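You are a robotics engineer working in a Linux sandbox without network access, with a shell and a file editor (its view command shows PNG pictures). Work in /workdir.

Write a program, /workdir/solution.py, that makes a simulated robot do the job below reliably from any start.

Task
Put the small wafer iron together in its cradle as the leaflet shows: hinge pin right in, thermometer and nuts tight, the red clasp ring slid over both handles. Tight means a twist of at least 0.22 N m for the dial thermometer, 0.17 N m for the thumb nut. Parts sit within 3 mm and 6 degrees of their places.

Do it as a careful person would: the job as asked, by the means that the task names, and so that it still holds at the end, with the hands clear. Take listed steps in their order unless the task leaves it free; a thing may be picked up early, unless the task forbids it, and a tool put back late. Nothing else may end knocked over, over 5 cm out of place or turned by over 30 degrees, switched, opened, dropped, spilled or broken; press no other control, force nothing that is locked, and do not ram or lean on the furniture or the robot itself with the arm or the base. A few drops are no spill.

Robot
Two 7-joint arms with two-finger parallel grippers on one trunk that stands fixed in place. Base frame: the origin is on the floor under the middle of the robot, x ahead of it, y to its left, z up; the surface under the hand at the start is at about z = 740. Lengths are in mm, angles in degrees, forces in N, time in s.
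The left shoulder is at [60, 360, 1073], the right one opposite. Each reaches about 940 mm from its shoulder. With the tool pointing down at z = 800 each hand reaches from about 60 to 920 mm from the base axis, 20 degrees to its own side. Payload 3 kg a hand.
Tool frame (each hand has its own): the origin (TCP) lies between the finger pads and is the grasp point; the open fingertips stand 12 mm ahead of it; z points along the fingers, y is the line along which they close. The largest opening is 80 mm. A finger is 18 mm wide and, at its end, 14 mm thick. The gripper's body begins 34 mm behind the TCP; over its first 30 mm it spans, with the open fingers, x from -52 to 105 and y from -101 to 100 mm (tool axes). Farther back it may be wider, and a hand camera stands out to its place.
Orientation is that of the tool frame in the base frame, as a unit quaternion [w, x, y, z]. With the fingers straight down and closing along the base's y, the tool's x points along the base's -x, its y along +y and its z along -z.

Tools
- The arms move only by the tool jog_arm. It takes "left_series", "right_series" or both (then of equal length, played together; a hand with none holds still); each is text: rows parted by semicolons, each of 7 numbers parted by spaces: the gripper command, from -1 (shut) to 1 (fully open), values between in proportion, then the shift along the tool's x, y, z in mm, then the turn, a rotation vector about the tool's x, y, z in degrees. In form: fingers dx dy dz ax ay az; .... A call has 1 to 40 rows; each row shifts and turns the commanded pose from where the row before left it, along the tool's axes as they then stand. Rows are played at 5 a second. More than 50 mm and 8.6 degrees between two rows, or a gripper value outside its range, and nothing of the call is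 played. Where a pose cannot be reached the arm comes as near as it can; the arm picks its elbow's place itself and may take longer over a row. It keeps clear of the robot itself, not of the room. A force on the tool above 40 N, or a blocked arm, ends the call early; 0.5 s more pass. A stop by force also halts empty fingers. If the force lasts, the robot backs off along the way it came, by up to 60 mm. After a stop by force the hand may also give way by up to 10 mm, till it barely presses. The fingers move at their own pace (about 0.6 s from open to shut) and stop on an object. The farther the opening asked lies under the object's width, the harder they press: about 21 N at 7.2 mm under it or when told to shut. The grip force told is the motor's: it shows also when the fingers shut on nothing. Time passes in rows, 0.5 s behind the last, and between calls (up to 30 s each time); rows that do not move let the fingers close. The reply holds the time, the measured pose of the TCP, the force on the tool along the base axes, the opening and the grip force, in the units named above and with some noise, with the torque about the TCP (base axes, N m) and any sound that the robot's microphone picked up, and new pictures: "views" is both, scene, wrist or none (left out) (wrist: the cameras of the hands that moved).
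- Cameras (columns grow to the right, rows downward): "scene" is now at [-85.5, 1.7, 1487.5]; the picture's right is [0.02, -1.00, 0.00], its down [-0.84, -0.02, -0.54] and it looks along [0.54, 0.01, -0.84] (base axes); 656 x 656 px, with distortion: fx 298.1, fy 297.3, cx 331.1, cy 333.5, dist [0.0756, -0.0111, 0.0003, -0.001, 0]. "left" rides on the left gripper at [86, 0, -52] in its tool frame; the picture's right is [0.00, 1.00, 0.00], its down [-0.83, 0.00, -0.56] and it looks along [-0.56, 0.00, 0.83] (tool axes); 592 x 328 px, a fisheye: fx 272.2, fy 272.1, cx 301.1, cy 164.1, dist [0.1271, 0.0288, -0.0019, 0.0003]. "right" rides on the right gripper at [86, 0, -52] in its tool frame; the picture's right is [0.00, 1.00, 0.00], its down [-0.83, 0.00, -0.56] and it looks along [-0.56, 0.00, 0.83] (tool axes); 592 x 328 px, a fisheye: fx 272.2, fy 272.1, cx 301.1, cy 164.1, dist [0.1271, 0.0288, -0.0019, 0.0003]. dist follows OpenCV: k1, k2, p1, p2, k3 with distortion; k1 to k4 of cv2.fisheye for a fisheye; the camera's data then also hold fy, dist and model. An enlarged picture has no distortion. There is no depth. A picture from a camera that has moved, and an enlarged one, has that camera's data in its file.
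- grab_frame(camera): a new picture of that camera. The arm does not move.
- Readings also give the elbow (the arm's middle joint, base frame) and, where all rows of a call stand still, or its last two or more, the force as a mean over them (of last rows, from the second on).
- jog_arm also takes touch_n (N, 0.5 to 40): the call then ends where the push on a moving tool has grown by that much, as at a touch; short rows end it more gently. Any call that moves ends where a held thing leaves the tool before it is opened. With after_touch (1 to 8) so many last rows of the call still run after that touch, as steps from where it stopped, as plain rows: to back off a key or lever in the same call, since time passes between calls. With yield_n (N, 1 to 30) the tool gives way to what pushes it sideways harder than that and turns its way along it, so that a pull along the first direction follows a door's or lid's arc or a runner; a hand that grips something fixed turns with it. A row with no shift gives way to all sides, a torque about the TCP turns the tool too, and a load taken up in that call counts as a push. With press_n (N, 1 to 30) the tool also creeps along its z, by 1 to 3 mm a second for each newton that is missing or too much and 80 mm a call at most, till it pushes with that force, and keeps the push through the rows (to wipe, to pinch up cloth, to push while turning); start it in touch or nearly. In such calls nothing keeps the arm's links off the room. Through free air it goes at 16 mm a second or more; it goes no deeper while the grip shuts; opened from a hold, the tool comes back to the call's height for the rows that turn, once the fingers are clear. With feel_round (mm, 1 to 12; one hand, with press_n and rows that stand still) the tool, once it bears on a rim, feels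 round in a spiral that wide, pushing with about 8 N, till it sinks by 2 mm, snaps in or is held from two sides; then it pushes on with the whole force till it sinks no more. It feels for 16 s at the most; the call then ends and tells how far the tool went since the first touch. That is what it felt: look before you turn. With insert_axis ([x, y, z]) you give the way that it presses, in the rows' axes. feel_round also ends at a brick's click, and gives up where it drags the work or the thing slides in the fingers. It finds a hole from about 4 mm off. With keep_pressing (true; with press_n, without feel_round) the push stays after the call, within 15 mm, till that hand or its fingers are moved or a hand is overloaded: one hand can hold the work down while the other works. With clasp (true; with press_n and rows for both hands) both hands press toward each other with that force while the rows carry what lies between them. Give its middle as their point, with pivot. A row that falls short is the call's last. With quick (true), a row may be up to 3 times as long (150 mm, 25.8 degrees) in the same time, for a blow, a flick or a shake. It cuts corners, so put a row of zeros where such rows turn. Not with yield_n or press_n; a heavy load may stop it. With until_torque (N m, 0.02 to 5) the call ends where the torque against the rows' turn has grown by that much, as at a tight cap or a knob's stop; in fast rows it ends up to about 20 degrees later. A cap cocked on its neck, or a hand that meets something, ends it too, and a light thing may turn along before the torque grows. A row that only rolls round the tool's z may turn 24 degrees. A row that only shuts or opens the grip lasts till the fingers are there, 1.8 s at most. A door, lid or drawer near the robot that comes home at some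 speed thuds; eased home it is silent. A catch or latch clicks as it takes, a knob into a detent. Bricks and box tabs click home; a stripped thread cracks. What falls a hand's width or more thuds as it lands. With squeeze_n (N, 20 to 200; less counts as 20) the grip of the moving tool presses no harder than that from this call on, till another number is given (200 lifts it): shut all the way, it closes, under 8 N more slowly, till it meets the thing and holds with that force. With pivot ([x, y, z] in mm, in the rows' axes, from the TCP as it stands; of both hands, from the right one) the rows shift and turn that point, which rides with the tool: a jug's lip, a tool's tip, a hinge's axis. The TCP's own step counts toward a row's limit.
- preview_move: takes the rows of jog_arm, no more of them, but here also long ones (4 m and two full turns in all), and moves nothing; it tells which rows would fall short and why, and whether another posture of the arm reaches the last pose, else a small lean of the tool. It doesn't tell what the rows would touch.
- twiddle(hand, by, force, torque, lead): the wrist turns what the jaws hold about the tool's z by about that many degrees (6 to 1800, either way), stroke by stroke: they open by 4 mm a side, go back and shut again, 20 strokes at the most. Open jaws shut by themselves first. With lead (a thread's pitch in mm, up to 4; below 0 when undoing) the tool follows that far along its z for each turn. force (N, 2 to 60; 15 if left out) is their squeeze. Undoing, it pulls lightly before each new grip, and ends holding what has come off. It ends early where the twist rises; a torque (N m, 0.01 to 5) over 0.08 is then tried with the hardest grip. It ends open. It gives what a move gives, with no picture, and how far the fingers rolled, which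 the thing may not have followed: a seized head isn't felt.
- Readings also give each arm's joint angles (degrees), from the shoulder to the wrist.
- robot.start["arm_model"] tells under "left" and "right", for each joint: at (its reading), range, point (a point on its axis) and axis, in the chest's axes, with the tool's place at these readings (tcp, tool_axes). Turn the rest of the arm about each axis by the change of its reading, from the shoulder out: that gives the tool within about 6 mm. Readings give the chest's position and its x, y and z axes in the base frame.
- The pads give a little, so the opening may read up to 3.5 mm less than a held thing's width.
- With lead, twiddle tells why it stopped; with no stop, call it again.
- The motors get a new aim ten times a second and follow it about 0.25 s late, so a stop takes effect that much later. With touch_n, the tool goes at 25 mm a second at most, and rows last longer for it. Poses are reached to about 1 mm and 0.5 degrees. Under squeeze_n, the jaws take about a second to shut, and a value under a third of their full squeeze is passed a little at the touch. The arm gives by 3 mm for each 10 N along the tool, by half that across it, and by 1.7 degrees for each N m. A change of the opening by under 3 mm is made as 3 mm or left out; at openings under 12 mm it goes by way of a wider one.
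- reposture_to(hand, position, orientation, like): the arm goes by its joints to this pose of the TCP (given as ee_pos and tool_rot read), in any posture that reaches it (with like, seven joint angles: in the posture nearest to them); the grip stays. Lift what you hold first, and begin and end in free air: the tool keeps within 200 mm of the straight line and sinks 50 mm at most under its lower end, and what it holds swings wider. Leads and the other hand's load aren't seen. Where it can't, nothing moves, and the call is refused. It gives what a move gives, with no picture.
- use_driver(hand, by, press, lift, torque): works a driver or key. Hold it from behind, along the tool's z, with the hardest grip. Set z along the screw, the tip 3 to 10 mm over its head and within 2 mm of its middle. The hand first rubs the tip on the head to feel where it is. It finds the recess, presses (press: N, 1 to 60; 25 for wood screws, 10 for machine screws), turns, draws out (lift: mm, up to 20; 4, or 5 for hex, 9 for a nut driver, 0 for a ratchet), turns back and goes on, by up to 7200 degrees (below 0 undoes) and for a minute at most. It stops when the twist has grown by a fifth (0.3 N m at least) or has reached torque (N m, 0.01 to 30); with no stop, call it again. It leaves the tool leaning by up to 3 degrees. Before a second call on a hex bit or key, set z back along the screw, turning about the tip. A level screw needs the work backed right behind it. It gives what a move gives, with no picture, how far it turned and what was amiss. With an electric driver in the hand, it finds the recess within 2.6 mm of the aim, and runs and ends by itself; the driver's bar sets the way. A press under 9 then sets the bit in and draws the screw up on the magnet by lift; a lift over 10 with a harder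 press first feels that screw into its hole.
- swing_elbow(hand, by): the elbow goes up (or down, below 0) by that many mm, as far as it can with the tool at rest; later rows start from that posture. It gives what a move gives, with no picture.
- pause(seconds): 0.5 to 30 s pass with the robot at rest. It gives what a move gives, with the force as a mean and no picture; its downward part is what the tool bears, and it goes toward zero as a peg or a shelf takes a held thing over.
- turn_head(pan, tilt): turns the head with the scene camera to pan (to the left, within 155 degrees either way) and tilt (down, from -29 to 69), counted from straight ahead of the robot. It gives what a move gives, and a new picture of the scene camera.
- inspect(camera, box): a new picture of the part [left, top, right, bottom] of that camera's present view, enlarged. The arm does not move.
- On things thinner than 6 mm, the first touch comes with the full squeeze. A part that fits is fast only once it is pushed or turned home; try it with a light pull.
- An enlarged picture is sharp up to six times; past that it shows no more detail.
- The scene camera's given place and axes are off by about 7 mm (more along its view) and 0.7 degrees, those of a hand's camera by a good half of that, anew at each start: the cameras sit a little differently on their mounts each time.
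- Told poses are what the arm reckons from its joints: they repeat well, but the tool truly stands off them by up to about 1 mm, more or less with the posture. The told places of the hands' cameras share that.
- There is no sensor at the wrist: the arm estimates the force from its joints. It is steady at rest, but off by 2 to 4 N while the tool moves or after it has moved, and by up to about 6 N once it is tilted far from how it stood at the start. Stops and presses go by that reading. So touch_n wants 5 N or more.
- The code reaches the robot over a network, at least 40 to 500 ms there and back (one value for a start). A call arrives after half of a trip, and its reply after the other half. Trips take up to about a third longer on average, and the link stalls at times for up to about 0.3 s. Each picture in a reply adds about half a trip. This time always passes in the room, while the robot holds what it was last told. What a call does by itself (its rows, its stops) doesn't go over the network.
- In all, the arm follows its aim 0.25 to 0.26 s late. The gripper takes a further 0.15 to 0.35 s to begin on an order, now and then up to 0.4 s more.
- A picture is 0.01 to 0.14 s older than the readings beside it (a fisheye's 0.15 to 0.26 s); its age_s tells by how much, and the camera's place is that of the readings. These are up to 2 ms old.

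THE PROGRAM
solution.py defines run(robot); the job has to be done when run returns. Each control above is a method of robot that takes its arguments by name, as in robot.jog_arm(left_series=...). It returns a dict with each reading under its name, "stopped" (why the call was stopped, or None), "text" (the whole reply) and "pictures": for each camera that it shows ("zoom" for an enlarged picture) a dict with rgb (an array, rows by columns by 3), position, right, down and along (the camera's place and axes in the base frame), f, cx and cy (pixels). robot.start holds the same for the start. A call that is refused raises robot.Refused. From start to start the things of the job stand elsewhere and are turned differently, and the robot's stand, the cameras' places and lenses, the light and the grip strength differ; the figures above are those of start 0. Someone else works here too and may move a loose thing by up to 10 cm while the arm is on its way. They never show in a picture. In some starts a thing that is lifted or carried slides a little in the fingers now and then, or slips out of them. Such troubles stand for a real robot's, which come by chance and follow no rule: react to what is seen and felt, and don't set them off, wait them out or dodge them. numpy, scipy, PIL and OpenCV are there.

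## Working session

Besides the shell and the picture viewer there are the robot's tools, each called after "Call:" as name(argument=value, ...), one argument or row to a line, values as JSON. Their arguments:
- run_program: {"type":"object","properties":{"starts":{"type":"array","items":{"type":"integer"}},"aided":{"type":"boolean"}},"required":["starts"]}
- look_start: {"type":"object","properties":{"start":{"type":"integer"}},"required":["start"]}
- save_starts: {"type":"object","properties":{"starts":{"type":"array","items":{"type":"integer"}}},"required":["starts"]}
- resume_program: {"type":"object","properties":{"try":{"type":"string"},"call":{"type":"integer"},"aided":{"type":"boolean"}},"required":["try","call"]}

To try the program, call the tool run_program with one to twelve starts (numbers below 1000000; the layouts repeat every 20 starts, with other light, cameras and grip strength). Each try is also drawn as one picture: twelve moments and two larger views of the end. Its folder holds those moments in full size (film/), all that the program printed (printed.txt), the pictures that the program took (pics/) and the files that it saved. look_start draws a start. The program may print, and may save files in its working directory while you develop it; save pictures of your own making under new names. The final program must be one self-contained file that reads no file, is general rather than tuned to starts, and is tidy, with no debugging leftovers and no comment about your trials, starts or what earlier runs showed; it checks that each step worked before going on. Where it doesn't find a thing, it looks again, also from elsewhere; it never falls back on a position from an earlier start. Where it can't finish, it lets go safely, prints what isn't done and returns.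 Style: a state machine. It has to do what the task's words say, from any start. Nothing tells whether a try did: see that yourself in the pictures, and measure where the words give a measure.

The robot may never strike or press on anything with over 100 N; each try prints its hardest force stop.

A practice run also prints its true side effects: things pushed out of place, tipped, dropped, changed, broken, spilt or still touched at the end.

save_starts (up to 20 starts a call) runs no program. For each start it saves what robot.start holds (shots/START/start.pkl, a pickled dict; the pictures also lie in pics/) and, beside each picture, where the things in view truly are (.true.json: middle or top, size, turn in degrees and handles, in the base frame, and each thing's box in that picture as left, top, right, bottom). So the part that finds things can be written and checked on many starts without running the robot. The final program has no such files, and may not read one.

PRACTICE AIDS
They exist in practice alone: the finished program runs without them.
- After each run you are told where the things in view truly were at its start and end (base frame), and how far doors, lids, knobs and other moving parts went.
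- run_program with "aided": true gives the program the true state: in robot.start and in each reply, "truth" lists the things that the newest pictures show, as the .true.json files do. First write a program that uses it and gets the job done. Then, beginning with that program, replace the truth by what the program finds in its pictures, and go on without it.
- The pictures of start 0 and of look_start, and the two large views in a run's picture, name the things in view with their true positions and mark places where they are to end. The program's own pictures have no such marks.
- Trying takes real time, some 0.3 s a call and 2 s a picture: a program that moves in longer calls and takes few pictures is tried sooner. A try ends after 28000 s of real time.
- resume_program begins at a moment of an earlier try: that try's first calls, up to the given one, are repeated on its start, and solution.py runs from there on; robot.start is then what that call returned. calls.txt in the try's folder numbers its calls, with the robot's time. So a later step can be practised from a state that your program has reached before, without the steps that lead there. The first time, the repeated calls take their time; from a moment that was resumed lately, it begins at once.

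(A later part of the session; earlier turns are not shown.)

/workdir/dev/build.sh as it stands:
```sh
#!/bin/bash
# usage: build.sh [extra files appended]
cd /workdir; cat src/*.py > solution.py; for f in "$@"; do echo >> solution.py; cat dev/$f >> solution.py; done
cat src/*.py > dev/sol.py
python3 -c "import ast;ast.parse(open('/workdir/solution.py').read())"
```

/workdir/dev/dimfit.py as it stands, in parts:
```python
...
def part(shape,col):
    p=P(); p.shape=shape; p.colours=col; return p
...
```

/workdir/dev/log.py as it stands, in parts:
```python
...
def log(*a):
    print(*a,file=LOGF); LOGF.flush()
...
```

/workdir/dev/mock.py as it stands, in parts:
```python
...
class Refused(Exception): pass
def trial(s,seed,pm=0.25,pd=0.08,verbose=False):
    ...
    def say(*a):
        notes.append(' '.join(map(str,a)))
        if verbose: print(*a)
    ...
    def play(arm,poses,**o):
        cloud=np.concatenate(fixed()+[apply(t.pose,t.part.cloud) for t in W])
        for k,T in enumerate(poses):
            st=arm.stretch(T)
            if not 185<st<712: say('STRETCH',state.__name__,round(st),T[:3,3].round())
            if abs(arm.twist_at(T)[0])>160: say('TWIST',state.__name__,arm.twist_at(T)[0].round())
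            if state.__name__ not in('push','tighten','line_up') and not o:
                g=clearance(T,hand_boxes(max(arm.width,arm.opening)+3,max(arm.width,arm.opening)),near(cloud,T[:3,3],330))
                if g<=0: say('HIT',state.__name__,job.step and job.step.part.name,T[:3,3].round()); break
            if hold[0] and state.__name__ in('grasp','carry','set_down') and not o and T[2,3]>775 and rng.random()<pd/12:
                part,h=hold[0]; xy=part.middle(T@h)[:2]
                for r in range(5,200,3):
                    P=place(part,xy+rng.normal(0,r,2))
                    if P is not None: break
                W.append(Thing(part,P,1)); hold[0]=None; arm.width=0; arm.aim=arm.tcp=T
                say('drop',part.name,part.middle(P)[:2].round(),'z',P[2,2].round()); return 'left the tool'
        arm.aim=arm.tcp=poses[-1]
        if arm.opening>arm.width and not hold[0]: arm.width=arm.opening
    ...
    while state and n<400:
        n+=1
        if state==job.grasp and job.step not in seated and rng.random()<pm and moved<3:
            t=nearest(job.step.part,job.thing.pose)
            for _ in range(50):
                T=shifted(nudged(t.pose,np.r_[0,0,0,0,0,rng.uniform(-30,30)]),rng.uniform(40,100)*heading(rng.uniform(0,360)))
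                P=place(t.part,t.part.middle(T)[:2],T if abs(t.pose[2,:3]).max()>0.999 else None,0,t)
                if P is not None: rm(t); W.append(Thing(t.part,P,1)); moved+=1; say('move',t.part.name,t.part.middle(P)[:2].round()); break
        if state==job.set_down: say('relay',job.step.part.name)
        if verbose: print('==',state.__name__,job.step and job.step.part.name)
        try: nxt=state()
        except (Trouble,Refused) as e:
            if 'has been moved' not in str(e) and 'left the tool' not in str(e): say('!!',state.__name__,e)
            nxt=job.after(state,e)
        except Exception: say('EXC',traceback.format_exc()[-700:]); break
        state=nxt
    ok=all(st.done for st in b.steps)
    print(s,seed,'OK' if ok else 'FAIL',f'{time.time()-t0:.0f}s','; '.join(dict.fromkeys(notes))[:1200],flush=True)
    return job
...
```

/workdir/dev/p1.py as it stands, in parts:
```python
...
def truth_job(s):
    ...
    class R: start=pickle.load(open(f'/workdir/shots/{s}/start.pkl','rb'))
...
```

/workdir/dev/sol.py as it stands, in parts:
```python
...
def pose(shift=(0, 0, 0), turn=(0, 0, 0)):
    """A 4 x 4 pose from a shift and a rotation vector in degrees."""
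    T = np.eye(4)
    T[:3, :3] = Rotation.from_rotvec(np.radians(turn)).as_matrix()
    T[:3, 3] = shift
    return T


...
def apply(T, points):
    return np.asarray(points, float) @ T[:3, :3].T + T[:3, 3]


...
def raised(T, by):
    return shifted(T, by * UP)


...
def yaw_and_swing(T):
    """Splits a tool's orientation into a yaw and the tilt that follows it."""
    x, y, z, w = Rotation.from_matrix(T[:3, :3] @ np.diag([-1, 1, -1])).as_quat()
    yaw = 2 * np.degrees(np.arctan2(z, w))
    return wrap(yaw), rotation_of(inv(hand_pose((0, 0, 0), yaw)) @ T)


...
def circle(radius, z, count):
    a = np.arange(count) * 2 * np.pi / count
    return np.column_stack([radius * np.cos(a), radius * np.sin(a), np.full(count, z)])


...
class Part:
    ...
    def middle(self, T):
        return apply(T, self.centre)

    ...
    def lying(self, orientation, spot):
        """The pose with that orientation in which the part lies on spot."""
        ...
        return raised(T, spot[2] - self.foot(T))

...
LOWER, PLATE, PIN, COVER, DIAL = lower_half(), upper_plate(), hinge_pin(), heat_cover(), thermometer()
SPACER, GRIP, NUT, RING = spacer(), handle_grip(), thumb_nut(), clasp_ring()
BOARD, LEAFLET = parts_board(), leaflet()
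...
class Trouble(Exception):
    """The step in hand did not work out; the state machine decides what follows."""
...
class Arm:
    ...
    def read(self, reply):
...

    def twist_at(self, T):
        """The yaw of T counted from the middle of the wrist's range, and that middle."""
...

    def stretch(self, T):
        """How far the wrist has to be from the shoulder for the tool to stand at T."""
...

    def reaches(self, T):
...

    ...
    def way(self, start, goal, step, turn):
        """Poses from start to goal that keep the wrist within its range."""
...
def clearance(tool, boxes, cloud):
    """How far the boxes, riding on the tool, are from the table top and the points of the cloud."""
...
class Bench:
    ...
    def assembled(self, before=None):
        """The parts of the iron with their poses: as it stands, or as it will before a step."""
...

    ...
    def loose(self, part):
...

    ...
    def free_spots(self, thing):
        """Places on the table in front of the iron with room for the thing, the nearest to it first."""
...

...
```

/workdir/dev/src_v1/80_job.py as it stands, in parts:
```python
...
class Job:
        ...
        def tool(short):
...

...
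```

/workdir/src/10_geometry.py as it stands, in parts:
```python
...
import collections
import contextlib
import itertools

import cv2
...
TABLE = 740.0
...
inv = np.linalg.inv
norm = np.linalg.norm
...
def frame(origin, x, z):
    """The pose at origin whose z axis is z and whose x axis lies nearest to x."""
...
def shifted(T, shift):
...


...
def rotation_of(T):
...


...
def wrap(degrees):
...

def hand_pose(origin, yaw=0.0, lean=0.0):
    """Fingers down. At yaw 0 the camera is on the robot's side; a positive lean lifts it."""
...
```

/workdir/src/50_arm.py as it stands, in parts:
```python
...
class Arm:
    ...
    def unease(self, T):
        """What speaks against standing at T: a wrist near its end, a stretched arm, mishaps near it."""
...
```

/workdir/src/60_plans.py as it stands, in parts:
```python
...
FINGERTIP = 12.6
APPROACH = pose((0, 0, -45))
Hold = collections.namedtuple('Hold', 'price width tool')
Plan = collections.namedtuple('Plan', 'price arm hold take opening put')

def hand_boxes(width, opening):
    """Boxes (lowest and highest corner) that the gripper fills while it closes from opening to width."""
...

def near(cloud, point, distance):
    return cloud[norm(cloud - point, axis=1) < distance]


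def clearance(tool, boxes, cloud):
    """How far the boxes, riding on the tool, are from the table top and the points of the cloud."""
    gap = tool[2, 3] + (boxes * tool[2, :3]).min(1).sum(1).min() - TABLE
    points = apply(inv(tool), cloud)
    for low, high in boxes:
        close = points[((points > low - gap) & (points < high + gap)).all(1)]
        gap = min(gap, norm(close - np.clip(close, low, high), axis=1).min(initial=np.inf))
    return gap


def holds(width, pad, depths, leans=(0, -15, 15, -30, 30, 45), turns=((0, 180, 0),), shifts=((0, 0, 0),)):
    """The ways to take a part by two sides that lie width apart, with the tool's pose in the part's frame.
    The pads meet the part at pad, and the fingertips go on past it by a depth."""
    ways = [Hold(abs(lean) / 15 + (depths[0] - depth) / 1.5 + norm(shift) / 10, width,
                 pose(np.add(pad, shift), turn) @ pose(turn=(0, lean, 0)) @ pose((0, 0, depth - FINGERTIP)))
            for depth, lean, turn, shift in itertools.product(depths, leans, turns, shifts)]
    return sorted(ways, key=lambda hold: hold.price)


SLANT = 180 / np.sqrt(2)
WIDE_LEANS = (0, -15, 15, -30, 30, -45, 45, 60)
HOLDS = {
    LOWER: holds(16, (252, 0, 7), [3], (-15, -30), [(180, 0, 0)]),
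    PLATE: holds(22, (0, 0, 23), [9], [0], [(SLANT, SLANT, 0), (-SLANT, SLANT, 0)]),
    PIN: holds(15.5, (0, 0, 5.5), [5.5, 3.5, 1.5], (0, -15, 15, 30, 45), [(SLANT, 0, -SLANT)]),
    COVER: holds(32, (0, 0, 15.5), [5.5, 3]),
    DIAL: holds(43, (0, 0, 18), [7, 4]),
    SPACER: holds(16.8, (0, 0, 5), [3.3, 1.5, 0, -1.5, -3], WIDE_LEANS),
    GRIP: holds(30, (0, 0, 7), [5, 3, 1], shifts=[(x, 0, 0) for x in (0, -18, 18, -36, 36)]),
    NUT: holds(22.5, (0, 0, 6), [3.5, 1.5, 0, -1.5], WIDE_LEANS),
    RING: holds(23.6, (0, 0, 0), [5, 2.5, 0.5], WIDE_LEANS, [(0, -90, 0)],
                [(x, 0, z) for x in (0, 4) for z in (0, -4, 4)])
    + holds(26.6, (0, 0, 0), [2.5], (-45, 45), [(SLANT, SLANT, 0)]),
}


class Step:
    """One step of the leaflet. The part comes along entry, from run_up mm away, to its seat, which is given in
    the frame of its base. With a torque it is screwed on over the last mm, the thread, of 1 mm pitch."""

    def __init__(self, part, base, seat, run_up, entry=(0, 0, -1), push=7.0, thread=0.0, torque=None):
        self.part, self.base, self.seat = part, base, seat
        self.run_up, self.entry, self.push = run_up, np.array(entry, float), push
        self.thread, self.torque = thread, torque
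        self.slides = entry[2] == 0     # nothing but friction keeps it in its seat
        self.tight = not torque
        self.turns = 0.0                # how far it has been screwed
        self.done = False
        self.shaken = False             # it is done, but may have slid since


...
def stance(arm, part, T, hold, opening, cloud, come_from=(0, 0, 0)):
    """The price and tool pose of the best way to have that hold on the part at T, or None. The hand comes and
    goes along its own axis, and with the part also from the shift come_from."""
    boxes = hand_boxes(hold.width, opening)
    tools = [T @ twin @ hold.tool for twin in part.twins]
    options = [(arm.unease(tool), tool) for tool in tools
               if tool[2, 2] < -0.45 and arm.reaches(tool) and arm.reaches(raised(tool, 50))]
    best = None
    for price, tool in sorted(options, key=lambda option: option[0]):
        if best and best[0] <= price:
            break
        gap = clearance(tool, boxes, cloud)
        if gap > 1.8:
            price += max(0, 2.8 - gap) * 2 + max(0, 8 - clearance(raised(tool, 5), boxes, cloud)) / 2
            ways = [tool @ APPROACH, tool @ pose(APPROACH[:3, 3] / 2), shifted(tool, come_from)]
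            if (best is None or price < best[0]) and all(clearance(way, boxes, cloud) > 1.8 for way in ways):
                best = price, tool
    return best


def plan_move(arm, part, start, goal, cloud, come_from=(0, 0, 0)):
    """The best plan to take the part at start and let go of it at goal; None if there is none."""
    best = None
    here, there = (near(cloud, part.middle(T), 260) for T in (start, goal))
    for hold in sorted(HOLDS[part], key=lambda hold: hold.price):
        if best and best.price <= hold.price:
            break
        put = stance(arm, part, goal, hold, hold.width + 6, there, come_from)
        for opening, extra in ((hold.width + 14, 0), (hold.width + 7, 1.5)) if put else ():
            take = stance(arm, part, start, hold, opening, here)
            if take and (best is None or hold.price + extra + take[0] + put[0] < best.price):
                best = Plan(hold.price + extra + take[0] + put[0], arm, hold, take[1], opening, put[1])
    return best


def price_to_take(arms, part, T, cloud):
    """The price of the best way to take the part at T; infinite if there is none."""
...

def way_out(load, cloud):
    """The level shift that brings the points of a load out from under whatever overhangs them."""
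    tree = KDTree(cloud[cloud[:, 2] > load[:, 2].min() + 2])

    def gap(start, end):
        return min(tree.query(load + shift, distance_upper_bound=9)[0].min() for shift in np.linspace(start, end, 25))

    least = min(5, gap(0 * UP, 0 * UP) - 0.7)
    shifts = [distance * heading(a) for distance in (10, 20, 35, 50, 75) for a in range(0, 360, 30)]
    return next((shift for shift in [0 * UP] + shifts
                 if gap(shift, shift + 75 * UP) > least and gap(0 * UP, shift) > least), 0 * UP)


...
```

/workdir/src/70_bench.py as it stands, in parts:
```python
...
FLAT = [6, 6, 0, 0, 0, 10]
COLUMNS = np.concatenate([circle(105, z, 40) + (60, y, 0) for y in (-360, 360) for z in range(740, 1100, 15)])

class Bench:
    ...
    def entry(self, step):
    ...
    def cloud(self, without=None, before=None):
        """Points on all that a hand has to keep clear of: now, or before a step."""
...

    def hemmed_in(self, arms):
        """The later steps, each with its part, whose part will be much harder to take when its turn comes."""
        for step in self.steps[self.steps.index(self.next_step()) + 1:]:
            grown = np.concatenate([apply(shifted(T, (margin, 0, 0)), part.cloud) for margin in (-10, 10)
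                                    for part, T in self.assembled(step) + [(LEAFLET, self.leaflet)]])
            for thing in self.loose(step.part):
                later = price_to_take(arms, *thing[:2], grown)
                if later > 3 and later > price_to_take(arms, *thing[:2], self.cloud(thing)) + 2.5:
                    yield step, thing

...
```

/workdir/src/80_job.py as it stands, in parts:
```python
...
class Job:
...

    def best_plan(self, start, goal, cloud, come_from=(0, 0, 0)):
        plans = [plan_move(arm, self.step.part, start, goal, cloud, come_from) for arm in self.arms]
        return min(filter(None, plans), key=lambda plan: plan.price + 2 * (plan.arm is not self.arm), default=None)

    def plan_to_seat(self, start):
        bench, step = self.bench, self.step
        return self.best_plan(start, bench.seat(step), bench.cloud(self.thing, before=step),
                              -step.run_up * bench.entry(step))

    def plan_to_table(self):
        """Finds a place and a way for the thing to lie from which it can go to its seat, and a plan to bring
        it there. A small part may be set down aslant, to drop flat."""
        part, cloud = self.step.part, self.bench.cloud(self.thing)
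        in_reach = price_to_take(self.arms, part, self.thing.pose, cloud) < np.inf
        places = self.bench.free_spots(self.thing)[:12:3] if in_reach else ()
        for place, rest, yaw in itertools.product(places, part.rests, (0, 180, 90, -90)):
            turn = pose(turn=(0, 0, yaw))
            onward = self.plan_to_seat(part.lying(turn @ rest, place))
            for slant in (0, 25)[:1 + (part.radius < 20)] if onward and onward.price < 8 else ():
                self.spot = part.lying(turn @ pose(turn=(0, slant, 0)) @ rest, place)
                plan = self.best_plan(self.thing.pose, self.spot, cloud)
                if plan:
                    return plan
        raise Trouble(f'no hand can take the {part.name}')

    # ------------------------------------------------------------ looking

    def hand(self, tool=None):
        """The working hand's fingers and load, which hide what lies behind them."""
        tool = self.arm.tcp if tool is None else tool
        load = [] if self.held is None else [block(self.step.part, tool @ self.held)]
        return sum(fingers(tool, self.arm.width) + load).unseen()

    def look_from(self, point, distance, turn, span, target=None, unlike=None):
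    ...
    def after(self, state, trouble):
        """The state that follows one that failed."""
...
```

```bash
cd /workdir/dev; cat > m12.py <<'EOF'
import mock,sol
from mock import *
fr=sol.find_route
def f(arm,goal,boxes,cloud):
    try: return fr(arm,goal,boxes,cloud)
    except Trouble:
        for n,T in (('aim',arm.aim),('goal',goal)):
            print(n,T[:3,3].round(),'yaw/swing',yaw_and_swing(T),'twist',arm.twist_at(T)[0].round(),[(z,round(arm.stretch(raised(T,z))),round(clearance(raised(T,z),boxes,cloud),1)) for z in (0,20,50,100,150,250)])
        print([(round(arm.stretch(T)),round(clearance(T,boxes,cloud))) for T in arm.way(arm.aim,goal,20,10)])
        raise
sol.find_route=f
trial(int(sys.argv[2]),int(sys.argv[1]),**(dict(pm=0,pd=0) if sys.argv[1]=='0' else {}))
EOF
python3 m12.py 0 2 & python3 m12.py 0 10; wait
```

```text
aim [ 323. -385.  834.] yaw/swing (np.float64(0.2653782573290471), array([ -0., -15.,  -0.])) twist 116.0 [(0, 688, np.float64(22.6)), (20, 687, np.float64(25.4)), (50, 686, np.float64(25.4)), (100, 689, np.float64(25.3)), (150, 694, np.float64(26.2)), (250, 716, np.float64(44.4))]
goal [ 314. -386.  801.] yaw/swing (np.float64(-178.0), array([ 0., 26., -0.])) twist -62.0 [(0, 685, np.float64(0.0)), (20, 683, np.float64(0.0)), (50, 680, np.float64(0.0)), (100, 679, np.float64(0.0)), (150, 681, np.float64(9.0)), (250, 697, np.float64(53.0))]
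[(684, 29), (681, 26), (681, 23), (683, 24), (687, 30), (692, 39), (698, 52), (705, 49), (712, 47), (718, 47), (724, 47), (729, 46), (732, 42), (734, 36), (733, 33), (730, 29), (725, 7), (717, 0), (708, 0), (697, 0), (685, 0)]
2 0 OK 39s !! grasp the left arm has no free way
aim [ 412. -305.  841.] yaw/swing (np.float64(39.38538164136608), array([-0.,  0., -0.])) twist -15.0 [(0, 269, np.float64(75.7)), (20, 268, np.float64(95.7)), (50, 269, np.float64(125.7)), (100, 278, np.float64(127.4)), (150, 295, np.float64(127.4)), (250, 350, np.float64(136.1))]
goal [ 371. -301.  790.] yaw/swing (np.float64(172.0), array([ 0., 45., -0.])) twist 116.0 [(0, 206, np.float64(0.0)), (20, 192, np.float64(0.0)), (50, 172, np.float64(0.0)), (100, 142, np.float64(0.0)), (150, 121, np.float64(0.0)), (250, 130, np.float64(44.6))]
[(275, 72), (279, 68), (281, 65), (281, 61), (278, 58), (273, 54), (266, 51), (257, 47), (247, 44), (235, 41), (224, 38), (213, 35), (205, 33), (200, 18), (201, 0), (206, 0)]
aim [ 412. -305.  841.] yaw/swing (np.float64(39.38538164136608), array([-0.,  0., -0.])) twist -15.0 [(0, 269, np.float64(75.7)), (20, 268, np.float64(95.7)), (50, 269, np.float64(125.7)), (100, 278, np.float64(127.4)), (150, 295, np.float64(127.4)), (250, 350, np.float64(136.1))]
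goal [ 371. -301.  790.] yaw/swing (np.float64(172.0), array([ 0., 45., -0.])) twist 116.0 [(0, 206, np.float64(0.0)), (20, 192, np.float64(0.0)), (50, 172, np.float64(0.0)), (100, 142, np.float64(0.0)), (150, 121, np.float64(0.0)), (250, 130, np.float64(44.6))]
[(275, 72), (279, 68), (281, 65), (281, 61), (278, 58), (273, 54), (266, 51), (257, 47), (247, 44), (235, 41), (224, 38), (213, 35), (205, 33), (200, 18), (201, 0), (206, 0)]
10 0 OK 55s !! grasp the right arm has no free way; relay clasp ring
```

```bash
cd /workdir && python3 - <<'EOF'
def sub(path, old, new, count=1):
    s=open(path).read(); assert s.count(old)>=1, (path, old); s=s.replace(old,new,count); open(path,'w').write(s)
p='src/60_plans.py'
sub(p,'''def near(cloud, point, distance):
''','''def near(cloud, point, distance=370):
''')
sub(p,"near(cloud, part.middle(T), 260)","near(cloud, part.middle(T))",2)
sub(p,"if tool[2, 2] < -0.45 and arm.reaches(tool) and arm.reaches(raised(tool, 50))]","if tool[2, 2] < -0.45 and all(map(arm.reaches, (tool, raised(tool, 50), raised(tool @ APPROACH, 15))))]")
p='src/70_bench.py'
sub(p,"circle(105, z, 40)","circle(95, z, 40)")
p='src/80_job.py'
sub(p,'''    def best_plan(self, start, goal, cloud, come_from=(0, 0, 0)):
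        plans = [plan_move(arm, self.step.part, start, goal, cloud, come_from) for arm in self.arms]
''','''    def best_plan(self, arms, start, goal, cloud, come_from=(0, 0, 0)):
        plans = [plan_move(arm, self.step.part, start, goal, cloud, come_from) for arm in arms]
''')
sub(p,'''        bench, step = self.bench, self.step
        return self.best_plan(start, bench.seat(step), bench.cloud(self.thing, before=step),
                              -step.run_up * bench.entry(step))
''','''        """A part that is screwed on has to be brought by an arm that can stand right over it."""
        bench, step = self.bench, self.step
        seat = bench.seat(step)
        arms = [arm for arm in self.arms if not step.torque or arm.stretch(seat @ HOLDS[step.part][0].tool) < 698]
        return self.best_plan(arms, start, seat, bench.cloud(self.thing, before=step), -step.run_up * bench.entry(step))
''')
sub(p,"plan = self.best_plan(self.thing.pose, self.spot, cloud)","plan = self.best_plan(self.arms, self.thing.pose, self.spot, cloud)")
EOF
dev/build.sh; cd dev; (timeout 570 python3 mock.py 0 2 6 7 9 > /tmp/a.txt 2>&1 &  timeout 570 python3 mock.py 0 10 11 14 1 > /tmp/b.txt 2>&1; wait); cat /tmp/a.txt /tmp/b.txt
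```

```text
2 0 OK 39s 
6 0 OK 30s relay thermometer
7 0 OK 24s relay thermometer
9 0 OK 38s relay spacer
10 0 OK 41s relay clasp ring
11 0 OK 63s relay spacer; relay clasp ring
14 0 OK 30s 
1 0 OK 52s relay spacer
```

```bash
cd /workdir/dev; export OMP_NUM_THREADS=1; (timeout 575 python3 mock.py 1 0 1 2 3 4 5 6 7 8 9 > /tmp/a.txt 2>&1 &  timeout 575 python3 mock.py 1 10 11 12 13 14 15 16 17 18 19 > /tmp/b.txt 2>&1; wait); cat /tmp/a.txt /tmp/b.txt | sed -E 's/ +/ /g'
```

```text
0 1 OK 37s drop upper plate [387. 146.] z 1.0; move heat cover [652. 369.]
1 1 OK 96s relay spacer; drop spacer [ 508. -125.] z 1.0; move spacer [ 453. -149.]; move spacer [391. -83.]; move handle grip [ 529. -359.]
2 1 FAIL 66s drop upper plate [439. 173.] z 1.0; !! search the upper plate is lost; move thumb nut [ 439. -195.]; move thumb nut [ 540. -547.]; drop thumb nut [ 430. -201.] z 1.0; move thumb nut [ 491. -494.]; drop clasp ring [ 540. -308.] z 0.0; !! measure no hand can take the clasp ring
3 1 OK 49s move upper plate [357. 110.]; drop heat cover [421. 139.] z 1.0; move heat cover [343. 183.]; move heat cover [383. 226.]; drop heat cover [423. 146.] z 1.0; drop thumb nut [ 464. -271.] z 0.0
4 1 FAIL 62s move upper plate [373. 216.]; drop hinge pin [362. 178.] z 0.0; move spacer [ 538. -256.]; drop spacer [ 535. -255.] z 1.0; move handle grip [381. 52.]; drop clasp ring [ 474. -195.] z 0.0; !! measure no hand can take the clasp ring
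5 1 OK 33s move handle grip [497. -29.]; move heat cover [747. 283.]; move heat cover [679. 346.]
6 1 FAIL 87s move hinge pin [ 545. -125.]; move heat cover [710. 369.]; move heat cover [736. 338.]; relay thermometer; drop spacer [ 667. -188.] z 0.0; !! measure no hand can take the spacer
7 1 OK 35s move upper plate [543. 328.]; relay thermometer; move spacer [ 418. -266.]; move clasp ring [ 534. -436.]
8 1 OK 62s move spacer [404. 83.]; move handle grip [ 501. -109.]; move handle grip [ 548. -148.]; relay handle grip
10 1 OK 51s move upper plate [477. 211.]; move thumb nut [ 514. -407.]; move thumb nut [ 443. -399.]; relay clasp ring
11 1 FAIL 140s relay spacer; drop spacer [703. -49.] z 1.0; drop spacer [710. -44.] z 1.0; move spacer [749. -13.]; drop upper plate [510. -19.] z 1.0; move hinge pin [ 528. -361.]; drop hinge pin [608. -95.] z 0.0; drop hinge pin [660. 120.] z 0.0; move thermometer [ 721. -472.]; relay clasp ring; drop clasp ring [ 482. -330.] z 1.0; !! measure no hand can take the clasp ring
12 1 FAIL 55s relay spacer; move hinge pin [ 400. -276.]; drop hinge pin [549. 120.] z 0.0; !! measure no hand can take the hinge pin
13 1 OK 55s move heat cover [741. 519.]; move heat cover [686. 562.]; move heat cover [620. 490.]; relay thermometer; drop spacer [ 481. -363.] z 1.0; drop clasp ring [ 625. -314.] z 1.0; relay clasp ring
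14 1 OK 51s drop upper plate [416. 79.] z 1.0; move heat cover [701. 180.]; move spacer [ 572. -210.]; drop handle grip [ 459. -150.] z 1.0; move thumb nut [ 460. -414.]
15 1 FAIL 117s drop spacer [ 706. -124.] z 0.0; !! measure no hand can take the spacer
```

```bash
cd /workdir && python3 - <<'EOF'
def sub(path, old, new, count=1):
    s=open(path).read(); assert s.count(old)>=1, (path, old); s=s.replace(old,new,count); open(path,'w').write(s)
def between(path,a,b,new):
    s=open(path).read(); i=s.index(a); j=s.index(b,i); open(path,'w').write(s[:i]+new+s[j:])
p='src/60_plans.py'
between(p,"SLANT = 180","class Step:",'''SLANT = 180 / np.sqrt(2)
WIDE_LEANS = (0, -15, 15, -30, 30, -45, 45, 60, -60, 75, 90)
BY_THE_FACES = dict(leans=(0, -15, 15, -30, 30), turns=[(90, 0, 0)])
HOLDS = {
    LOWER: holds(16, (252, 0, 7), [3], (-15, -30), [(180, 0, 0)]),
    PLATE: holds(22, (0, 0, 23), [9], [0], [(SLANT, SLANT, 0), (-SLANT, SLANT, 0)]),
    PIN: holds(15.5, (0, 0, 5.5), [5.5, 3.5, 1.5], (0, -15, 15, 30, 45), [(SLANT, 0, -SLANT)]),
    COVER: holds(32, (0, 0, 15.5), [5.5, 3]),
    DIAL: holds(43, (0, 0, 18), [7, 4]),
    SPACER: holds(16.8, (0, 0, 5), [3.3, 1.5, 0, -1.5, -3], WIDE_LEANS) + holds(10, (0, 0, 5), [3, 0], **BY_THE_FACES),
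    GRIP: holds(30, (0, 0, 7), [5, 3, 1], shifts=[(x, 0, 0) for x in (0, -18, 18, -36, 36)]),
    NUT: holds(22.5, (0, 0, 6), [3.5, 1.5, 0, -1.5], WIDE_LEANS) + holds(12, (0, 0, 6), [4, 0], **BY_THE_FACES),
    RING: holds(23.6, (0, 0, 0), [5, 2.5, 0.5], WIDE_LEANS, [(0, -90, 0)],
                [(x, 0, z) for x in (0, 4) for z in (0, -4, 4)])
    + holds(26.6, (0, 0, 0), [4, 1], WIDE_LEANS, [(120 / np.sqrt(3),) * 3])
    + holds(13.3, (0, 0, 0), [4, 0], **BY_THE_FACES),
}


''')
EOF
dev/build.sh; cd dev; python3 - <<'EOF'
from ofl import *
for P in (SPACER,NUT,RING):
    print(P.name,len(HOLDS[P]))
    for w in sorted({h.width for h in HOLDS[P]}):
        h=[h for h in HOLDS[P] if h.width==w][0]; print(' ',w,'closing',h.tool[:3,1].round(2),'z',h.tool[:3,2].round(2),'x',h.tool[:3,0].round(2),h.tool[:3,3].round(1))
EOF
```

```text
spacer 65
  10 closing [0. 0. 1.] z [ 0. -1.  0.] x [1. 0. 0.] [0.  9.6 5. ]
  16.8 closing [0. 1. 0.] z [ 0.  0. -1.] x [-1.  0. -0.] [-0.   0.  14.3]
thumb nut 54
  12 closing [0. 0. 1.] z [ 0. -1.  0.] x [1. 0. 0.] [0.  8.6 6. ]
  22.5 closing [0. 1. 0.] z [ 0.  0. -1.] x [-1.  0. -0.] [-0.   0.  15.1]
clasp ring 230
  13.3 closing [0. 0. 1.] z [ 0. -1.  0.] x [1. 0. 0.] [ 0.   8.6 -0. ]
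  23.6 closing [0. 1. 0.] z [-1.  0.  0.] x [0. 0. 1.] [ 7.6  0.  -0. ]
  26.6 closing [ 0. -0.  1.] z [ 1.  0. -0.] x [-0.  1.  0.] [-8.6 -0.   0. ]
```

```bash
cd /workdir && python3 - <<'EOF'
def sub(path, old, new, count=1):
    s=open(path).read(); assert s.count(old)>=1, (path, old); s=s.replace(old,new,count); open(path,'w').write(s)
def between(path,a,b,new):
    s=open(path).read(); i=s.index(a); j=s.index(b,i); open(path,'w').write(s[:i]+new+s[j:])
p='src/60_plans.py'
between(p,"SLANT = 180","class Step:",'''SLANT = 180 / np.sqrt(2)
LEANS = (0, -15, 15, -30, 30, 45)
ALL_LEANS = LEANS + (-45, 60, -60, 75, 90)
HOLDS = {
    LOWER: holds(16, (252, 0, 7), [3], (-15, -30), [(180, 0, 0)]),
    PLATE: holds(22, (0, 0, 23), [9], [0], [(SLANT, SLANT, 0), (-SLANT, SLANT, 0)]),
    PIN: holds(15.5, (0, 0, 5.5), [5.5, 3.5, 1.5], (0, -15, 15, 30, 45), [(SLANT, 0, -SLANT)]),
    COVER: holds(32, (0, 0, 15.5), [5.5, 3], LEANS),
    DIAL: holds(43, (0, 0, 18), [7, 4], LEANS),
    SPACER: holds(16.8, (0, 0, 5), [3.3, 1.5, 0, -1.5, -3], ALL_LEANS)
    + holds(10, (0, 0, 5), [3, 0], [0], [(90, 0, 0)]),
    GRIP: holds(30, (0, 0, 7), [5, 3, 1], LEANS, shifts=[(x, 0, 0) for x in (0, -18, 18, -36, 36)]),
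    NUT: holds(22.5, (0, 0, 6), [3.5, 1.5, 0, -1.5], ALL_LEANS) + holds(12, (0, 0, 6), [4, 0], [0], [(90, 0, 0)]),
    RING: holds(23.6, (0, 0, 0), [5, 2.5, 0.5], ALL_LEANS, [(0, -90, 0)],
                [(x, 0, z) for x in (0, 4) for z in (0, -4, 4)])
    + holds(13.3, (0, 0, 0), [4, 0], ALL_LEANS, [(90, 0, 0)])
    + holds(26.6, (0, 0, 0), [4, 1], ALL_LEANS, [np.full(3, -120 / np.sqrt(3))]),
}


''')
sub(p,"def holds(width, pad, depths, leans=(0, -15, 15, -30, 30, 45), turns","def holds(width, pad, depths, leans, turns")
p='src/80_job.py'
between(p,"    def plan_to_table(self):","    # ------------------------------------------------------------ looking",'''    def plan_to_table(self):
        """Finds a place and a way for the thing to lie from which it can best go on to its seat, and a plan to
        bring it there. A small part may be set down aslant, to drop flat."""
        part, start, cloud = self.step.part, self.thing.pose, self.bench.cloud(self.thing)
        in_reach = price_to_take(self.arms, part, start, cloud) < np.inf
        places, options = self.bench.free_spots(self.thing)[:12:3] if in_reach else (), []
        for tried, (place, rest, yaw) in enumerate(itertools.product(places, part.rests, (0, 180, 90, -90))):
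            turn = pose(turn=(0, 0, yaw))
            for slant in (0, 25)[:1 + (part.radius < 20)]:
                spot = part.lying(turn @ pose(turn=(0, slant, 0)) @ rest, place)
                plan = self.best_plan(self.arms, start, spot, cloud)
                if plan:
                    onward = self.plan_to_seat(part.lying(turn @ rest, place))
                    options.append((plan.price + slant / 12 + (onward.price if onward else 30), spot, plan))
                    break
            if any(price < 9 + tried / 2 for price, _, _ in options):
                break
        if not options:
            raise Trouble(f'no hand can take the {part.name}')
        _, self.spot, plan = min(options, key=lambda option: option[0])
        return plan

''')
EOF
dev/build.sh; cd dev; python3 - <<'EOF'
import re
s=open('mock.py').read()
s=s.replace("if state==job.set_down: say('relay',job.step.part.name)","if state==job.set_down: say('relay',job.step.part.name,f'{job.plan.price:.0f}',job.plan.hold.width,[] if job.spot is None else (job.spot[:2,3].round(),job.spot[2,:3].round(1)))")
s=s.replace("'z',P[2,2].round())","P[2,:3].round())")
s=s.replace("            nxt=job.after(state,e)","            if 'no hand' in str(e): pickle.dump(([apply(T,p.cloud) for p,T in b.assembled()+[(LEAFLET,b.leaflet)]]+[apply(t.pose,t.part.cloud) for t in W],job.thing.pose),open(f'/tmp/nohand_{s}_{seed}.pkl','wb')); job.setbacks[job.step]+=4\n            nxt=job.after(state,e)")
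open('mock.py','w').write(s)
EOF
export OMP_NUM_THREADS=1; (timeout 575 python3 mock.py 1 2 4 6 10 > /tmp/a.txt 2>&1 &  timeout 575 python3 mock.py 1 11 12 15 > /tmp/b.txt 2>&1; wait); cat /tmp/a.txt /tmp/b.txt | sed -E 's/ +/ /g; s/array//g'
```

```text
11 1 OK 497s relay spacer 3 16.8 (([582., 16.]), ([0., 0., 1.])); drop spacer [703. -49.] [0. 0. 1.]; relay spacer 2 16.8 (([582., 16.]), ([0., 0., 1.])); drop spacer [710. -44.] [0. 0. 1.]; move spacer [749. -13.]; relay spacer 5 16.8 (([622., 76.]), ([0., 0., 1.])); drop upper plate [510. -19.] [0. 0. 1.]; move hinge pin [ 528. -361.]; drop hinge pin [608. -95.] [-1. 0. 0.]; drop hinge pin [660. 120.] [-1. 0. 0.]; move thermometer [ 721. -472.]; relay clasp ring 6 23.6 (([542., -14.]), ([-0.9, 0. , -0.4])); drop clasp ring [ 478. -344.] [0. 0. 1.]; relay clasp ring 10 23.6 (([542., 16.]), ([0., 0., 1.])); relay clasp ring 5 23.6 (([542., 16.]), ([-0.9, 0. , -0.4]))
12 1 FAIL 47s relay spacer 5 16.8 (([382., -14.]), ([0., 0., 1.])); move hinge pin [ 400. -276.]; drop hinge pin [549. 120.] [-1. 0. 0.]; !! measure no hand can take the hinge pin
```

```bash
cd /workdir/dev; cat > m13.py <<'EOF'
from p1 import *
import cProfile,pstats
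job=truth_job(10); b=job.bench
for st in b.steps[:-1]: st.done=True
b.things=[t for t in b.things if t.part in (RING,BOARD)]
job.step=b.steps[-1]; job.thing=b.loose(RING)[0]
pr=cProfile.Profile(); pr.enable(); t=time.time()
p=job.plan_to_table(); pr.disable(); print(time.time()-t,p.price,job.spot)
pstats.Stats(pr).sort_stats('cumtime').print_stats(18)
EOF
timeout 500 python3 m13.py | cut -c1-140
```

```text
51.928699016571045 6.066337789229231 [[ -0.     1.     0.   492.  ]
 [  0.42   0.    -0.91  -4.  ]
 [ -0.91   0.    -0.42 754.86]
 [  0.     0.     0.     1.  ]]
         13502408 function calls in 51.929 seconds

   Ordered by: cumulative time
   List reduced from 138 to 18 due to restriction <18>

   ncalls  tottime  percall  cumtime  percall filename:lineno(function)
        1    0.001    0.001   51.929   51.929 /workdir/dev/sol.py:1206(plan_to_table)
    15536    0.446    0.000   51.786    0.003 /workdir/dev/sol.py:907(stance)
       24    0.004    0.000   51.492    2.145 /workdir/dev/sol.py:1195(best_plan)
       48    0.062    0.001   51.488    1.073 /workdir/dev/sol.py:927(plan_move)
    19874   15.485    0.001   40.249    0.002 /workdir/dev/sol.py:842(clearance)
    20530    0.044    0.000   25.041    0.001 {built-in method builtins.all}
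   851124   21.351    0.000   21.351    0.000 {method 'reduce' of 'numpy.ufunc' objects}
   139118    0.078    0.000   20.393    0.000 {method 'all' of 'numpy.ndarray' objects}
    10340    0.019    0.000   16.594    0.002 /workdir/dev/sol.py:922(<genexpr>)
    46732    0.124    0.000    9.439    0.000 /workdir/dev/sol.py:717(twist_at)
    46732    1.548    0.000    9.169    0.000 /workdir/dev/sol.py:96(yaw_and_swing)
        8    0.000    0.000    9.075    1.134 /workdir/dev/sol.py:1199(plan_to_seat)
    40381    0.066    0.000    8.403    0.000 /workdir/dev/sol.py:728(reaches)
    46732    0.812    0.000    3.042    0.000 /workdir/dev/sol.py:71(rotation_of)
    70882    2.073    0.000    2.114    0.000 /workdir/dev/sol.py:47(apply)
    10362    0.042    0.000    2.009    0.000 /workdir/dev/sol.py:731(unease)
```

```bash
cd /workdir && grep -n "yaw_and_swing\|stance(\|plan_move\|price_to_take\|best_plan\|Hold(" src/*.py dev/log.py dev/p1.py dev/mock.py | cut -c1-170
```

```text
src/10_geometry.py:96:def yaw_and_swing(T):
src/50_arm.py:80:        return wrap(yaw_and_swing(T)[0] - middle), middle
src/50_arm.py:100:        swings = [yaw_and_swing(T)[1] for T in (start, goal)]
src/60_plans.py:37:    ways = [Hold(abs(lean) / 15 + (depths[0] - depth) / 1.5 + norm(shift) / 10, width,
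src/60_plans.py:89:def stance(arm, part, T, hold, opening, cloud, come_from=(0, 0, 0)):
src/60_plans.py:109:def plan_move(arm, part, start, goal, cloud, come_from=(0, 0, 0)):
src/60_plans.py:116:        put = stance(arm, part, goal, hold, hold.width + 6, there, come_from)
src/60_plans.py:118:            take = stance(arm, part, start, hold, opening, here)
src/60_plans.py:124:def price_to_take(arms, part, T, cloud):
src/60_plans.py:128:        found = stance(arm, part, T, hold, hold.width + 7, cloud) if hold.price < best - 0.5 else None
src/70_bench.py:69:                later = price_to_take(arms, *thing[:2], grown)
src/70_bench.py:70:                if later > 3 and later > price_to_take(arms, *thing[:2], self.cloud(thing)) + 2.5:
src/80_job.py:101:    def best_plan(self, arms, start, goal, cloud, come_from=(0, 0, 0)):
src/80_job.py:102:        plans = [plan_move(arm, self.step.part, start, goal, cloud, come_from) for arm in arms]
src/80_job.py:110:        return self.best_plan(arms, start, seat, bench.cloud(self.thing, before=step), -step.run_up * bench.entry(step))
src/80_job.py:116:        in_reach = price_to_take(self.arms, part, start, cloud) < np.inf
src/80_job.py:122:                plan = self.best_plan(self.arms, start, spot, cloud)
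src/80_job.py:418:        centred = hand_pose(step.part.middle(T) + height * UP, yaw_and_swing(arm.aim)[0])
src/80_job.py:475:        options = [(stance(arm, LOWER, bench.bases[LOWER], hold, 46, cloud), arm, hold)
dev/log.py:32:_pm=Job.best_plan
dev/log.py:35:    f=lambda T:f'{T[:3,3].round(0)} yaw {yaw_and_swing(T)[0]:.0f} sw {yaw_and_swing(T)[1][:2].round(0)}'
dev/log.py:38:Job.best_plan=_bp
dev/log.py:105:            if isinstance(o,Part): return ('part',o.name)
dev/log.py:106:            if isinstance(o,Spy): return ('robot',)
dev/log.py:108:            if isinstance(o,np.ndarray) and o.dtype==np.uint8 and o.ndim==3: return ('img',o.shape)
dev/log.py:109:            if isinstance(o,type) and o.__name__ in globals() and globals()[o.__name__] is o: return ('cls',o.__name__)
dev/log.py:111:            if isinstance(o,tuple) and hasattr(o,'_fields'): return (type(o),tuple(o))
dev/p1.py:35:            out.append(f'EARLY {e[0].part.name} {p.arm.side[0]}{p.price:.0f} sw{yaw_and_swing(p.take)[1][1]:.0f} yaw{yaw_and_swing(p.take)[0]:.0f}->{job.spot
dev/p1.py:50:            out.append(str([(a.side[0],round(f[0]+h.price,1)) for a in job.arms for h in HOLDS[LOWER] for f in [stance(a,LOWER,b.bases[LOWER],h,46,cloud)] if
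```

```bash
cd /workdir && python3 - <<'EOF'
def sub(path, old, new, count=1):
    s=open(path).read(); assert s.count(old)>=1, (path, old); s=s.replace(old,new,count); open(path,'w').write(s)
def between(path,a,b,new):
    s=open(path).read(); i=s.index(a); j=s.index(b,i) if b else len(s); open(path,'w').write(s[:i]+new+s[j:])
p='src/10_geometry.py'
sub(p,"import contextlib\n","import contextlib\nimport functools\n")
between(p,"def yaw_and_swing(T):",None,'''def yaw_of(T):
    """A tool's orientation is a yaw and a swing, the tilt that follows it."""
    return np.degrees(np.arctan2(-T[1, 0] - T[0, 1], T[1, 1] - T[0, 0]))


def swing_of(T):
    return rotation_of(inv(hand_pose((0, 0, 0), yaw_of(T))) @ T)
''')
p='src/50_arm.py'
sub(p,"yaw_and_swing(T)[0]","yaw_of(T)"); sub(p,"yaw_and_swing(T)[1]","swing_of(T)")
p='src/60_plans.py'
sub(p,"Hold = collections.namedtuple('Hold', 'price width tool')\n","")
between(p,"def clearance(","SLANT = 180",'''def clearance(tool, boxes, cloud):
    """How far the boxes, riding on the tool, are from the table top and the points of the cloud, up to 25 mm."""
    gap = min(25, tool[2, 3] + (boxes * tool[2, :3]).min(1).sum(1).min() - TABLE)
    points = tool[:3, :3].T @ (cloud - tool[:3, 3]).T
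    for axis, (low, high) in enumerate(zip(boxes.min((0, 1)) - gap, boxes.max((0, 1)) + gap)):
        points = points[:, (points[axis] > low) & (points[axis] < high)]
    outside = np.maximum(np.maximum(boxes[:, 0, :, None] - points, points - boxes[:, 1, :, None]), 0)
    return min(gap, np.sqrt((outside ** 2).sum(1).min(initial=np.inf)))


class Hold:
    """A way to take a part by two sides that lie width apart, with the tool's pose in the part's frame."""

    def __init__(self, price, width, tool):
        self.price, self.width, self.tool = price, width, tool


def holds(width, pad, depths, leans, turns=((0, 180, 0),), shifts=((0, 0, 0),)):
    """Holds in which the pads meet the part at pad, and the fingertips go on past it by a depth."""
    ways = [Hold(abs(lean) / 15 + (depths[0] - depth) / 1.5 + norm(shift) / 10, width,
                 pose(np.add(pad, shift), turn) @ pose(turn=(0, lean, 0)) @ pose((0, 0, depth - FINGERTIP)))
            for depth, lean, turn, shift in itertools.product(depths, leans, turns, shifts)]
    return sorted(ways, key=lambda hold: hold.price)


''')
between(p,"def stance(","def way_out(",'''class Site:
    """A pose at which a part is to be taken or let go of, among the points of a cloud that the hand keeps clear
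    of. The hand comes and goes along its own axis, and with the part also from the shift come_from."""

    def __init__(self, part, T, cloud, come_from=(0, 0, 0)):
        self.part, self.pose, self.come_from = part, T, come_from
        self.cloud = near(cloud, part.middle(T))
        self.stance = functools.cache(self.stance)

    def stance(self, arm, hold, spare):
        """The price and tool pose of the best way to have that hold with spare mm of opening, or None."""
        boxes = hand_boxes(hold.width, hold.width + spare)
        options = [(arm.unease(tool), tool) for tool in self.pose @ np.array(self.part.twins) @ hold.tool
                   if tool[2, 2] < -0.45 and all(map(arm.reaches, (tool, raised(tool, 50), tool @ APPROACH)))]
        best = None
        for price, tool in sorted(options, key=lambda option: option[0]):
            if best and best[0] <= price:
                break
            gap = clearance(tool, boxes, self.cloud)
            if gap > 1.8:
                price += max(0, 2.8 - gap) * 2 + max(0, 8 - clearance(raised(tool, 5), boxes, self.cloud)) / 2
                ways = [tool @ APPROACH, tool @ pose(APPROACH[:3, 3] / 2), shifted(tool, self.come_from)]
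                if (best is None or price < best[0]) and all(clearance(way, boxes, self.cloud) > 1.8 for way in ways):
                    best = price, tool
        return best

    def price(self, arms):
        """The price of the best way to take the part here; infinite if there is none."""
        best = np.inf
        for hold, arm in itertools.product(HOLDS[self.part], arms):
            if hold.price < best - 0.5 and (found := self.stance(arm, hold, 7)):
                best = min(best, hold.price + found[0])
        return best


def plan_move(arm, start, goal):
    """The best plan to take the part at one site and let go of it at another; None if there is none."""
    best = None
    for hold in HOLDS[start.part]:
        if (best is None or hold.price < best.price) and start.stance(arm, hold, 7):
            put = goal.stance(arm, hold, 6)
            for spare, extra in ((14, 0), (7, 1.5)) if put else ():
                take = start.stance(arm, hold, spare)
                if take and (best is None or hold.price + extra + take[0] + put[0] < best.price):
                    best = Plan(hold.price + extra + take[0] + put[0], arm, hold, take[1], hold.width + spare, put[1])
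    return best


''')
p='src/70_bench.py'
sub(p,'''                later = price_to_take(arms, *thing[:2], grown)
                if later > 3 and later > price_to_take(arms, *thing[:2], self.cloud(thing)) + 2.5:
''','''                later = Site(thing.part, thing.pose, grown).price(arms)
                if later > 3 and later > self.site(thing).price(arms) + 2.5:
''')
sub(p,'''    def hemmed_in(''','''    def site(self, thing):
        return Site(thing.part, thing.pose, self.cloud(thing))

    def hemmed_in(''')
p='src/80_job.py'
sub(p,"yaw_and_swing(arm.aim)[0]","yaw_of(arm.aim)")
between(p,"    def best_plan(","    # ------------------------------------------------------------ looking",'''    def best_plan(self, arms, start, goal):
        plans = filter(None, (plan_move(arm, start, goal) for arm in arms))
        return min(plans, key=lambda plan: plan.price + 2 * (plan.arm is not self.arm), default=None)

    def plan_to_seat(self, start=None):
        """A part that is screwed on has to be brought by an arm that can stand right over it."""
        bench, step = self.bench, self.step
        seat = Site(step.part, bench.seat(step), bench.cloud(self.thing, step), -step.run_up * bench.entry(step))
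        arms = [arm for arm in self.arms if not step.torque or arm.stretch(seat.pose @ HOLDS[step.part][0].tool) < 698]
        return self.best_plan(arms, start or Site(step.part, self.thing.pose, bench.cloud(self.thing, step)), seat)

    def plan_to_table(self):
        """Finds a place and a way for the thing to lie from which it can best go on to its seat, and a plan to
        bring it there. A small part may be set down aslant, to drop flat."""
        part, start, cloud = self.step.part, self.bench.site(self.thing), self.bench.cloud(self.thing)
        places, options = self.bench.free_spots(self.thing)[:12:3], []
        for tried, (place, rest, yaw) in enumerate(itertools.product(places, part.rests, (0, 180, 90, -90))):
            turn = pose(turn=(0, 0, yaw))
            for slant in (0, 25)[:1 + (part.radius < 20)]:
                spot = part.lying(turn @ pose(turn=(0, slant, 0)) @ rest, place)
                plan = self.best_plan(self.arms, start, Site(part, spot, cloud))
                if plan:
                    onward = self.plan_to_seat(part.lying(turn @ rest, place))
                    options.append((plan.price + slant / 12 + (onward.price if onward else 30), spot, plan))
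                    break
            if any(price < 9 + tried / 2 for price, _, _ in options):
                break
        if not options:
            raise Trouble(f'no hand can take the {part.name}')
        _, self.spot, plan = min(options, key=lambda option: option[0])
        return plan

''')
sub(p,'''    def plan_to_seat(self, start=None):
        """A part that is screwed on has to be brought by an arm that can stand right over it."""
        bench, step = self.bench, self.step
        seat = Site(step.part, bench.seat(step), bench.cloud(self.thing, step), -step.run_up * bench.entry(step))
        arms = [arm for arm in self.arms if not step.torque or arm.stretch(seat.pose @ HOLDS[step.part][0].tool) < 698]
        return self.best_plan(arms, start or Site(step.part, self.thing.pose, bench.cloud(self.thing, step)), seat)
''','''    def plan_to_seat(self, T):
        """A plan for the part at T. One that is screwed on needs an arm that can stand right over its seat."""
        bench, step = self.bench, self.step
        seat, cloud = bench.seat(step), bench.cloud(self.thing, before=step)
        arms = [arm for arm in self.arms if not step.torque or arm.stretch(seat @ HOLDS[step.part][0].tool) < 698]
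        return self.best_plan(arms, Site(step.part, T, cloud),
                              Site(step.part, seat, cloud, -step.run_up * bench.entry(step)))
''')
sub(p,'''        options = [(stance(arm, LOWER, bench.bases[LOWER], hold, 46, cloud), arm, hold)
                   for arm in self.arms for hold in HOLDS[LOWER]]
''','''        site = Site(LOWER, bench.bases[LOWER], cloud)
        options = [(site.stance(arm, hold, 30), arm, hold) for arm in self.arms for hold in HOLDS[LOWER]]
''')
sub('dev/log.py',"yaw {yaw_and_swing(T)[0]:.0f} sw {yaw_and_swing(T)[1][:2].round(0)}","yaw {yaw_of(T):.0f} sw {swing_of(T)[:2].round(0)}")
sub('dev/p1.py',"sw{yaw_and_swing(p.take)[1][1]:.0f} yaw{yaw_and_swing(p.take)[0]:.0f}","sw{swing_of(p.take)[1]:.0f} yaw{yaw_of(p.take):.0f}")
sub('dev/p1.py',"stance(a,LOWER,b.bases[LOWER],h,46,cloud)","Site(LOWER,b.bases[LOWER],cloud).stance(a,h,30)")
EOF
dev/build.sh; cd dev; timeout 500 python3 m13.py | cut -c1-140 | head -24; python3 - <<'EOF'
from ofl import *
from scipy.spatial.transform import Rotation as R
for _ in range(3):
    T=hand_pose((0,0,0),np.random.uniform(-180,180))@pose(turn=np.r_[np.random.uniform(-40,40,2),0])
    x,y,z,w=R.from_matrix(T[:3,:3]@np.diag([-1,1,-1])).as_quat(); print(wrap(2*np.degrees(np.arctan2(z,w))),yaw_of(T))
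EOF
```

```text
3.1105856895446777 6.06633778922923 [[ -0.     1.     0.   492.  ]
 [  0.42   0.    -0.91  -4.  ]
 [ -0.91   0.    -0.42 754.86]
 [  0.     0.     0.     1.  ]]
         773926 function calls (753000 primitive calls) in 3.111 seconds

   Ordered by: cumulative time
   List reduced from 109 to 18 due to restriction <18>

   ncalls  tottime  percall  cumtime  percall filename:lineno(function)
        1    0.001    0.001    3.111    3.111 /workdir/dev/sol.py:1221(plan_to_table)
       24    0.000    0.000    3.077    0.128 /workdir/dev/sol.py:1209(best_plan)
 20951/25    0.005    0.000    3.077    0.123 {built-in method builtins.min}
       72    0.000    0.000    3.077    0.043 /workdir/dev/sol.py:1210(<genexpr>)
       48    0.015    0.000    3.076    0.064 /workdir/dev/sol.py:950(plan_move)
     6074    0.106    0.000    3.062    0.001 /workdir/dev/sol.py:924(stance)
        8    0.000    0.000    2.730    0.341 /workdir/dev/sol.py:1213(plan_to_seat)
    10463    1.869    0.000    2.318    0.000 /workdir/dev/sol.py:844(clearance)
     9691    0.010    0.000    1.191    0.000 {built-in method builtins.all}
     5996    0.004    0.000    0.804    0.000 /workdir/dev/sol.py:937(<genexpr>)
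    73469    0.401    0.000    0.401    0.000 {method 'reduce' of 'numpy.ufunc' objects}
    18852    0.019    0.000    0.377    0.000 /workdir/dev/sol.py:731(reaches)
    20926    0.010    0.000    0.318    0.000 {method 'sum' of 'numpy.ndarray' objects}
49.90158665930551 49.901586659305515
82.75623509174085 82.75623509174085
16.045737677121934 16.045737677121934
```

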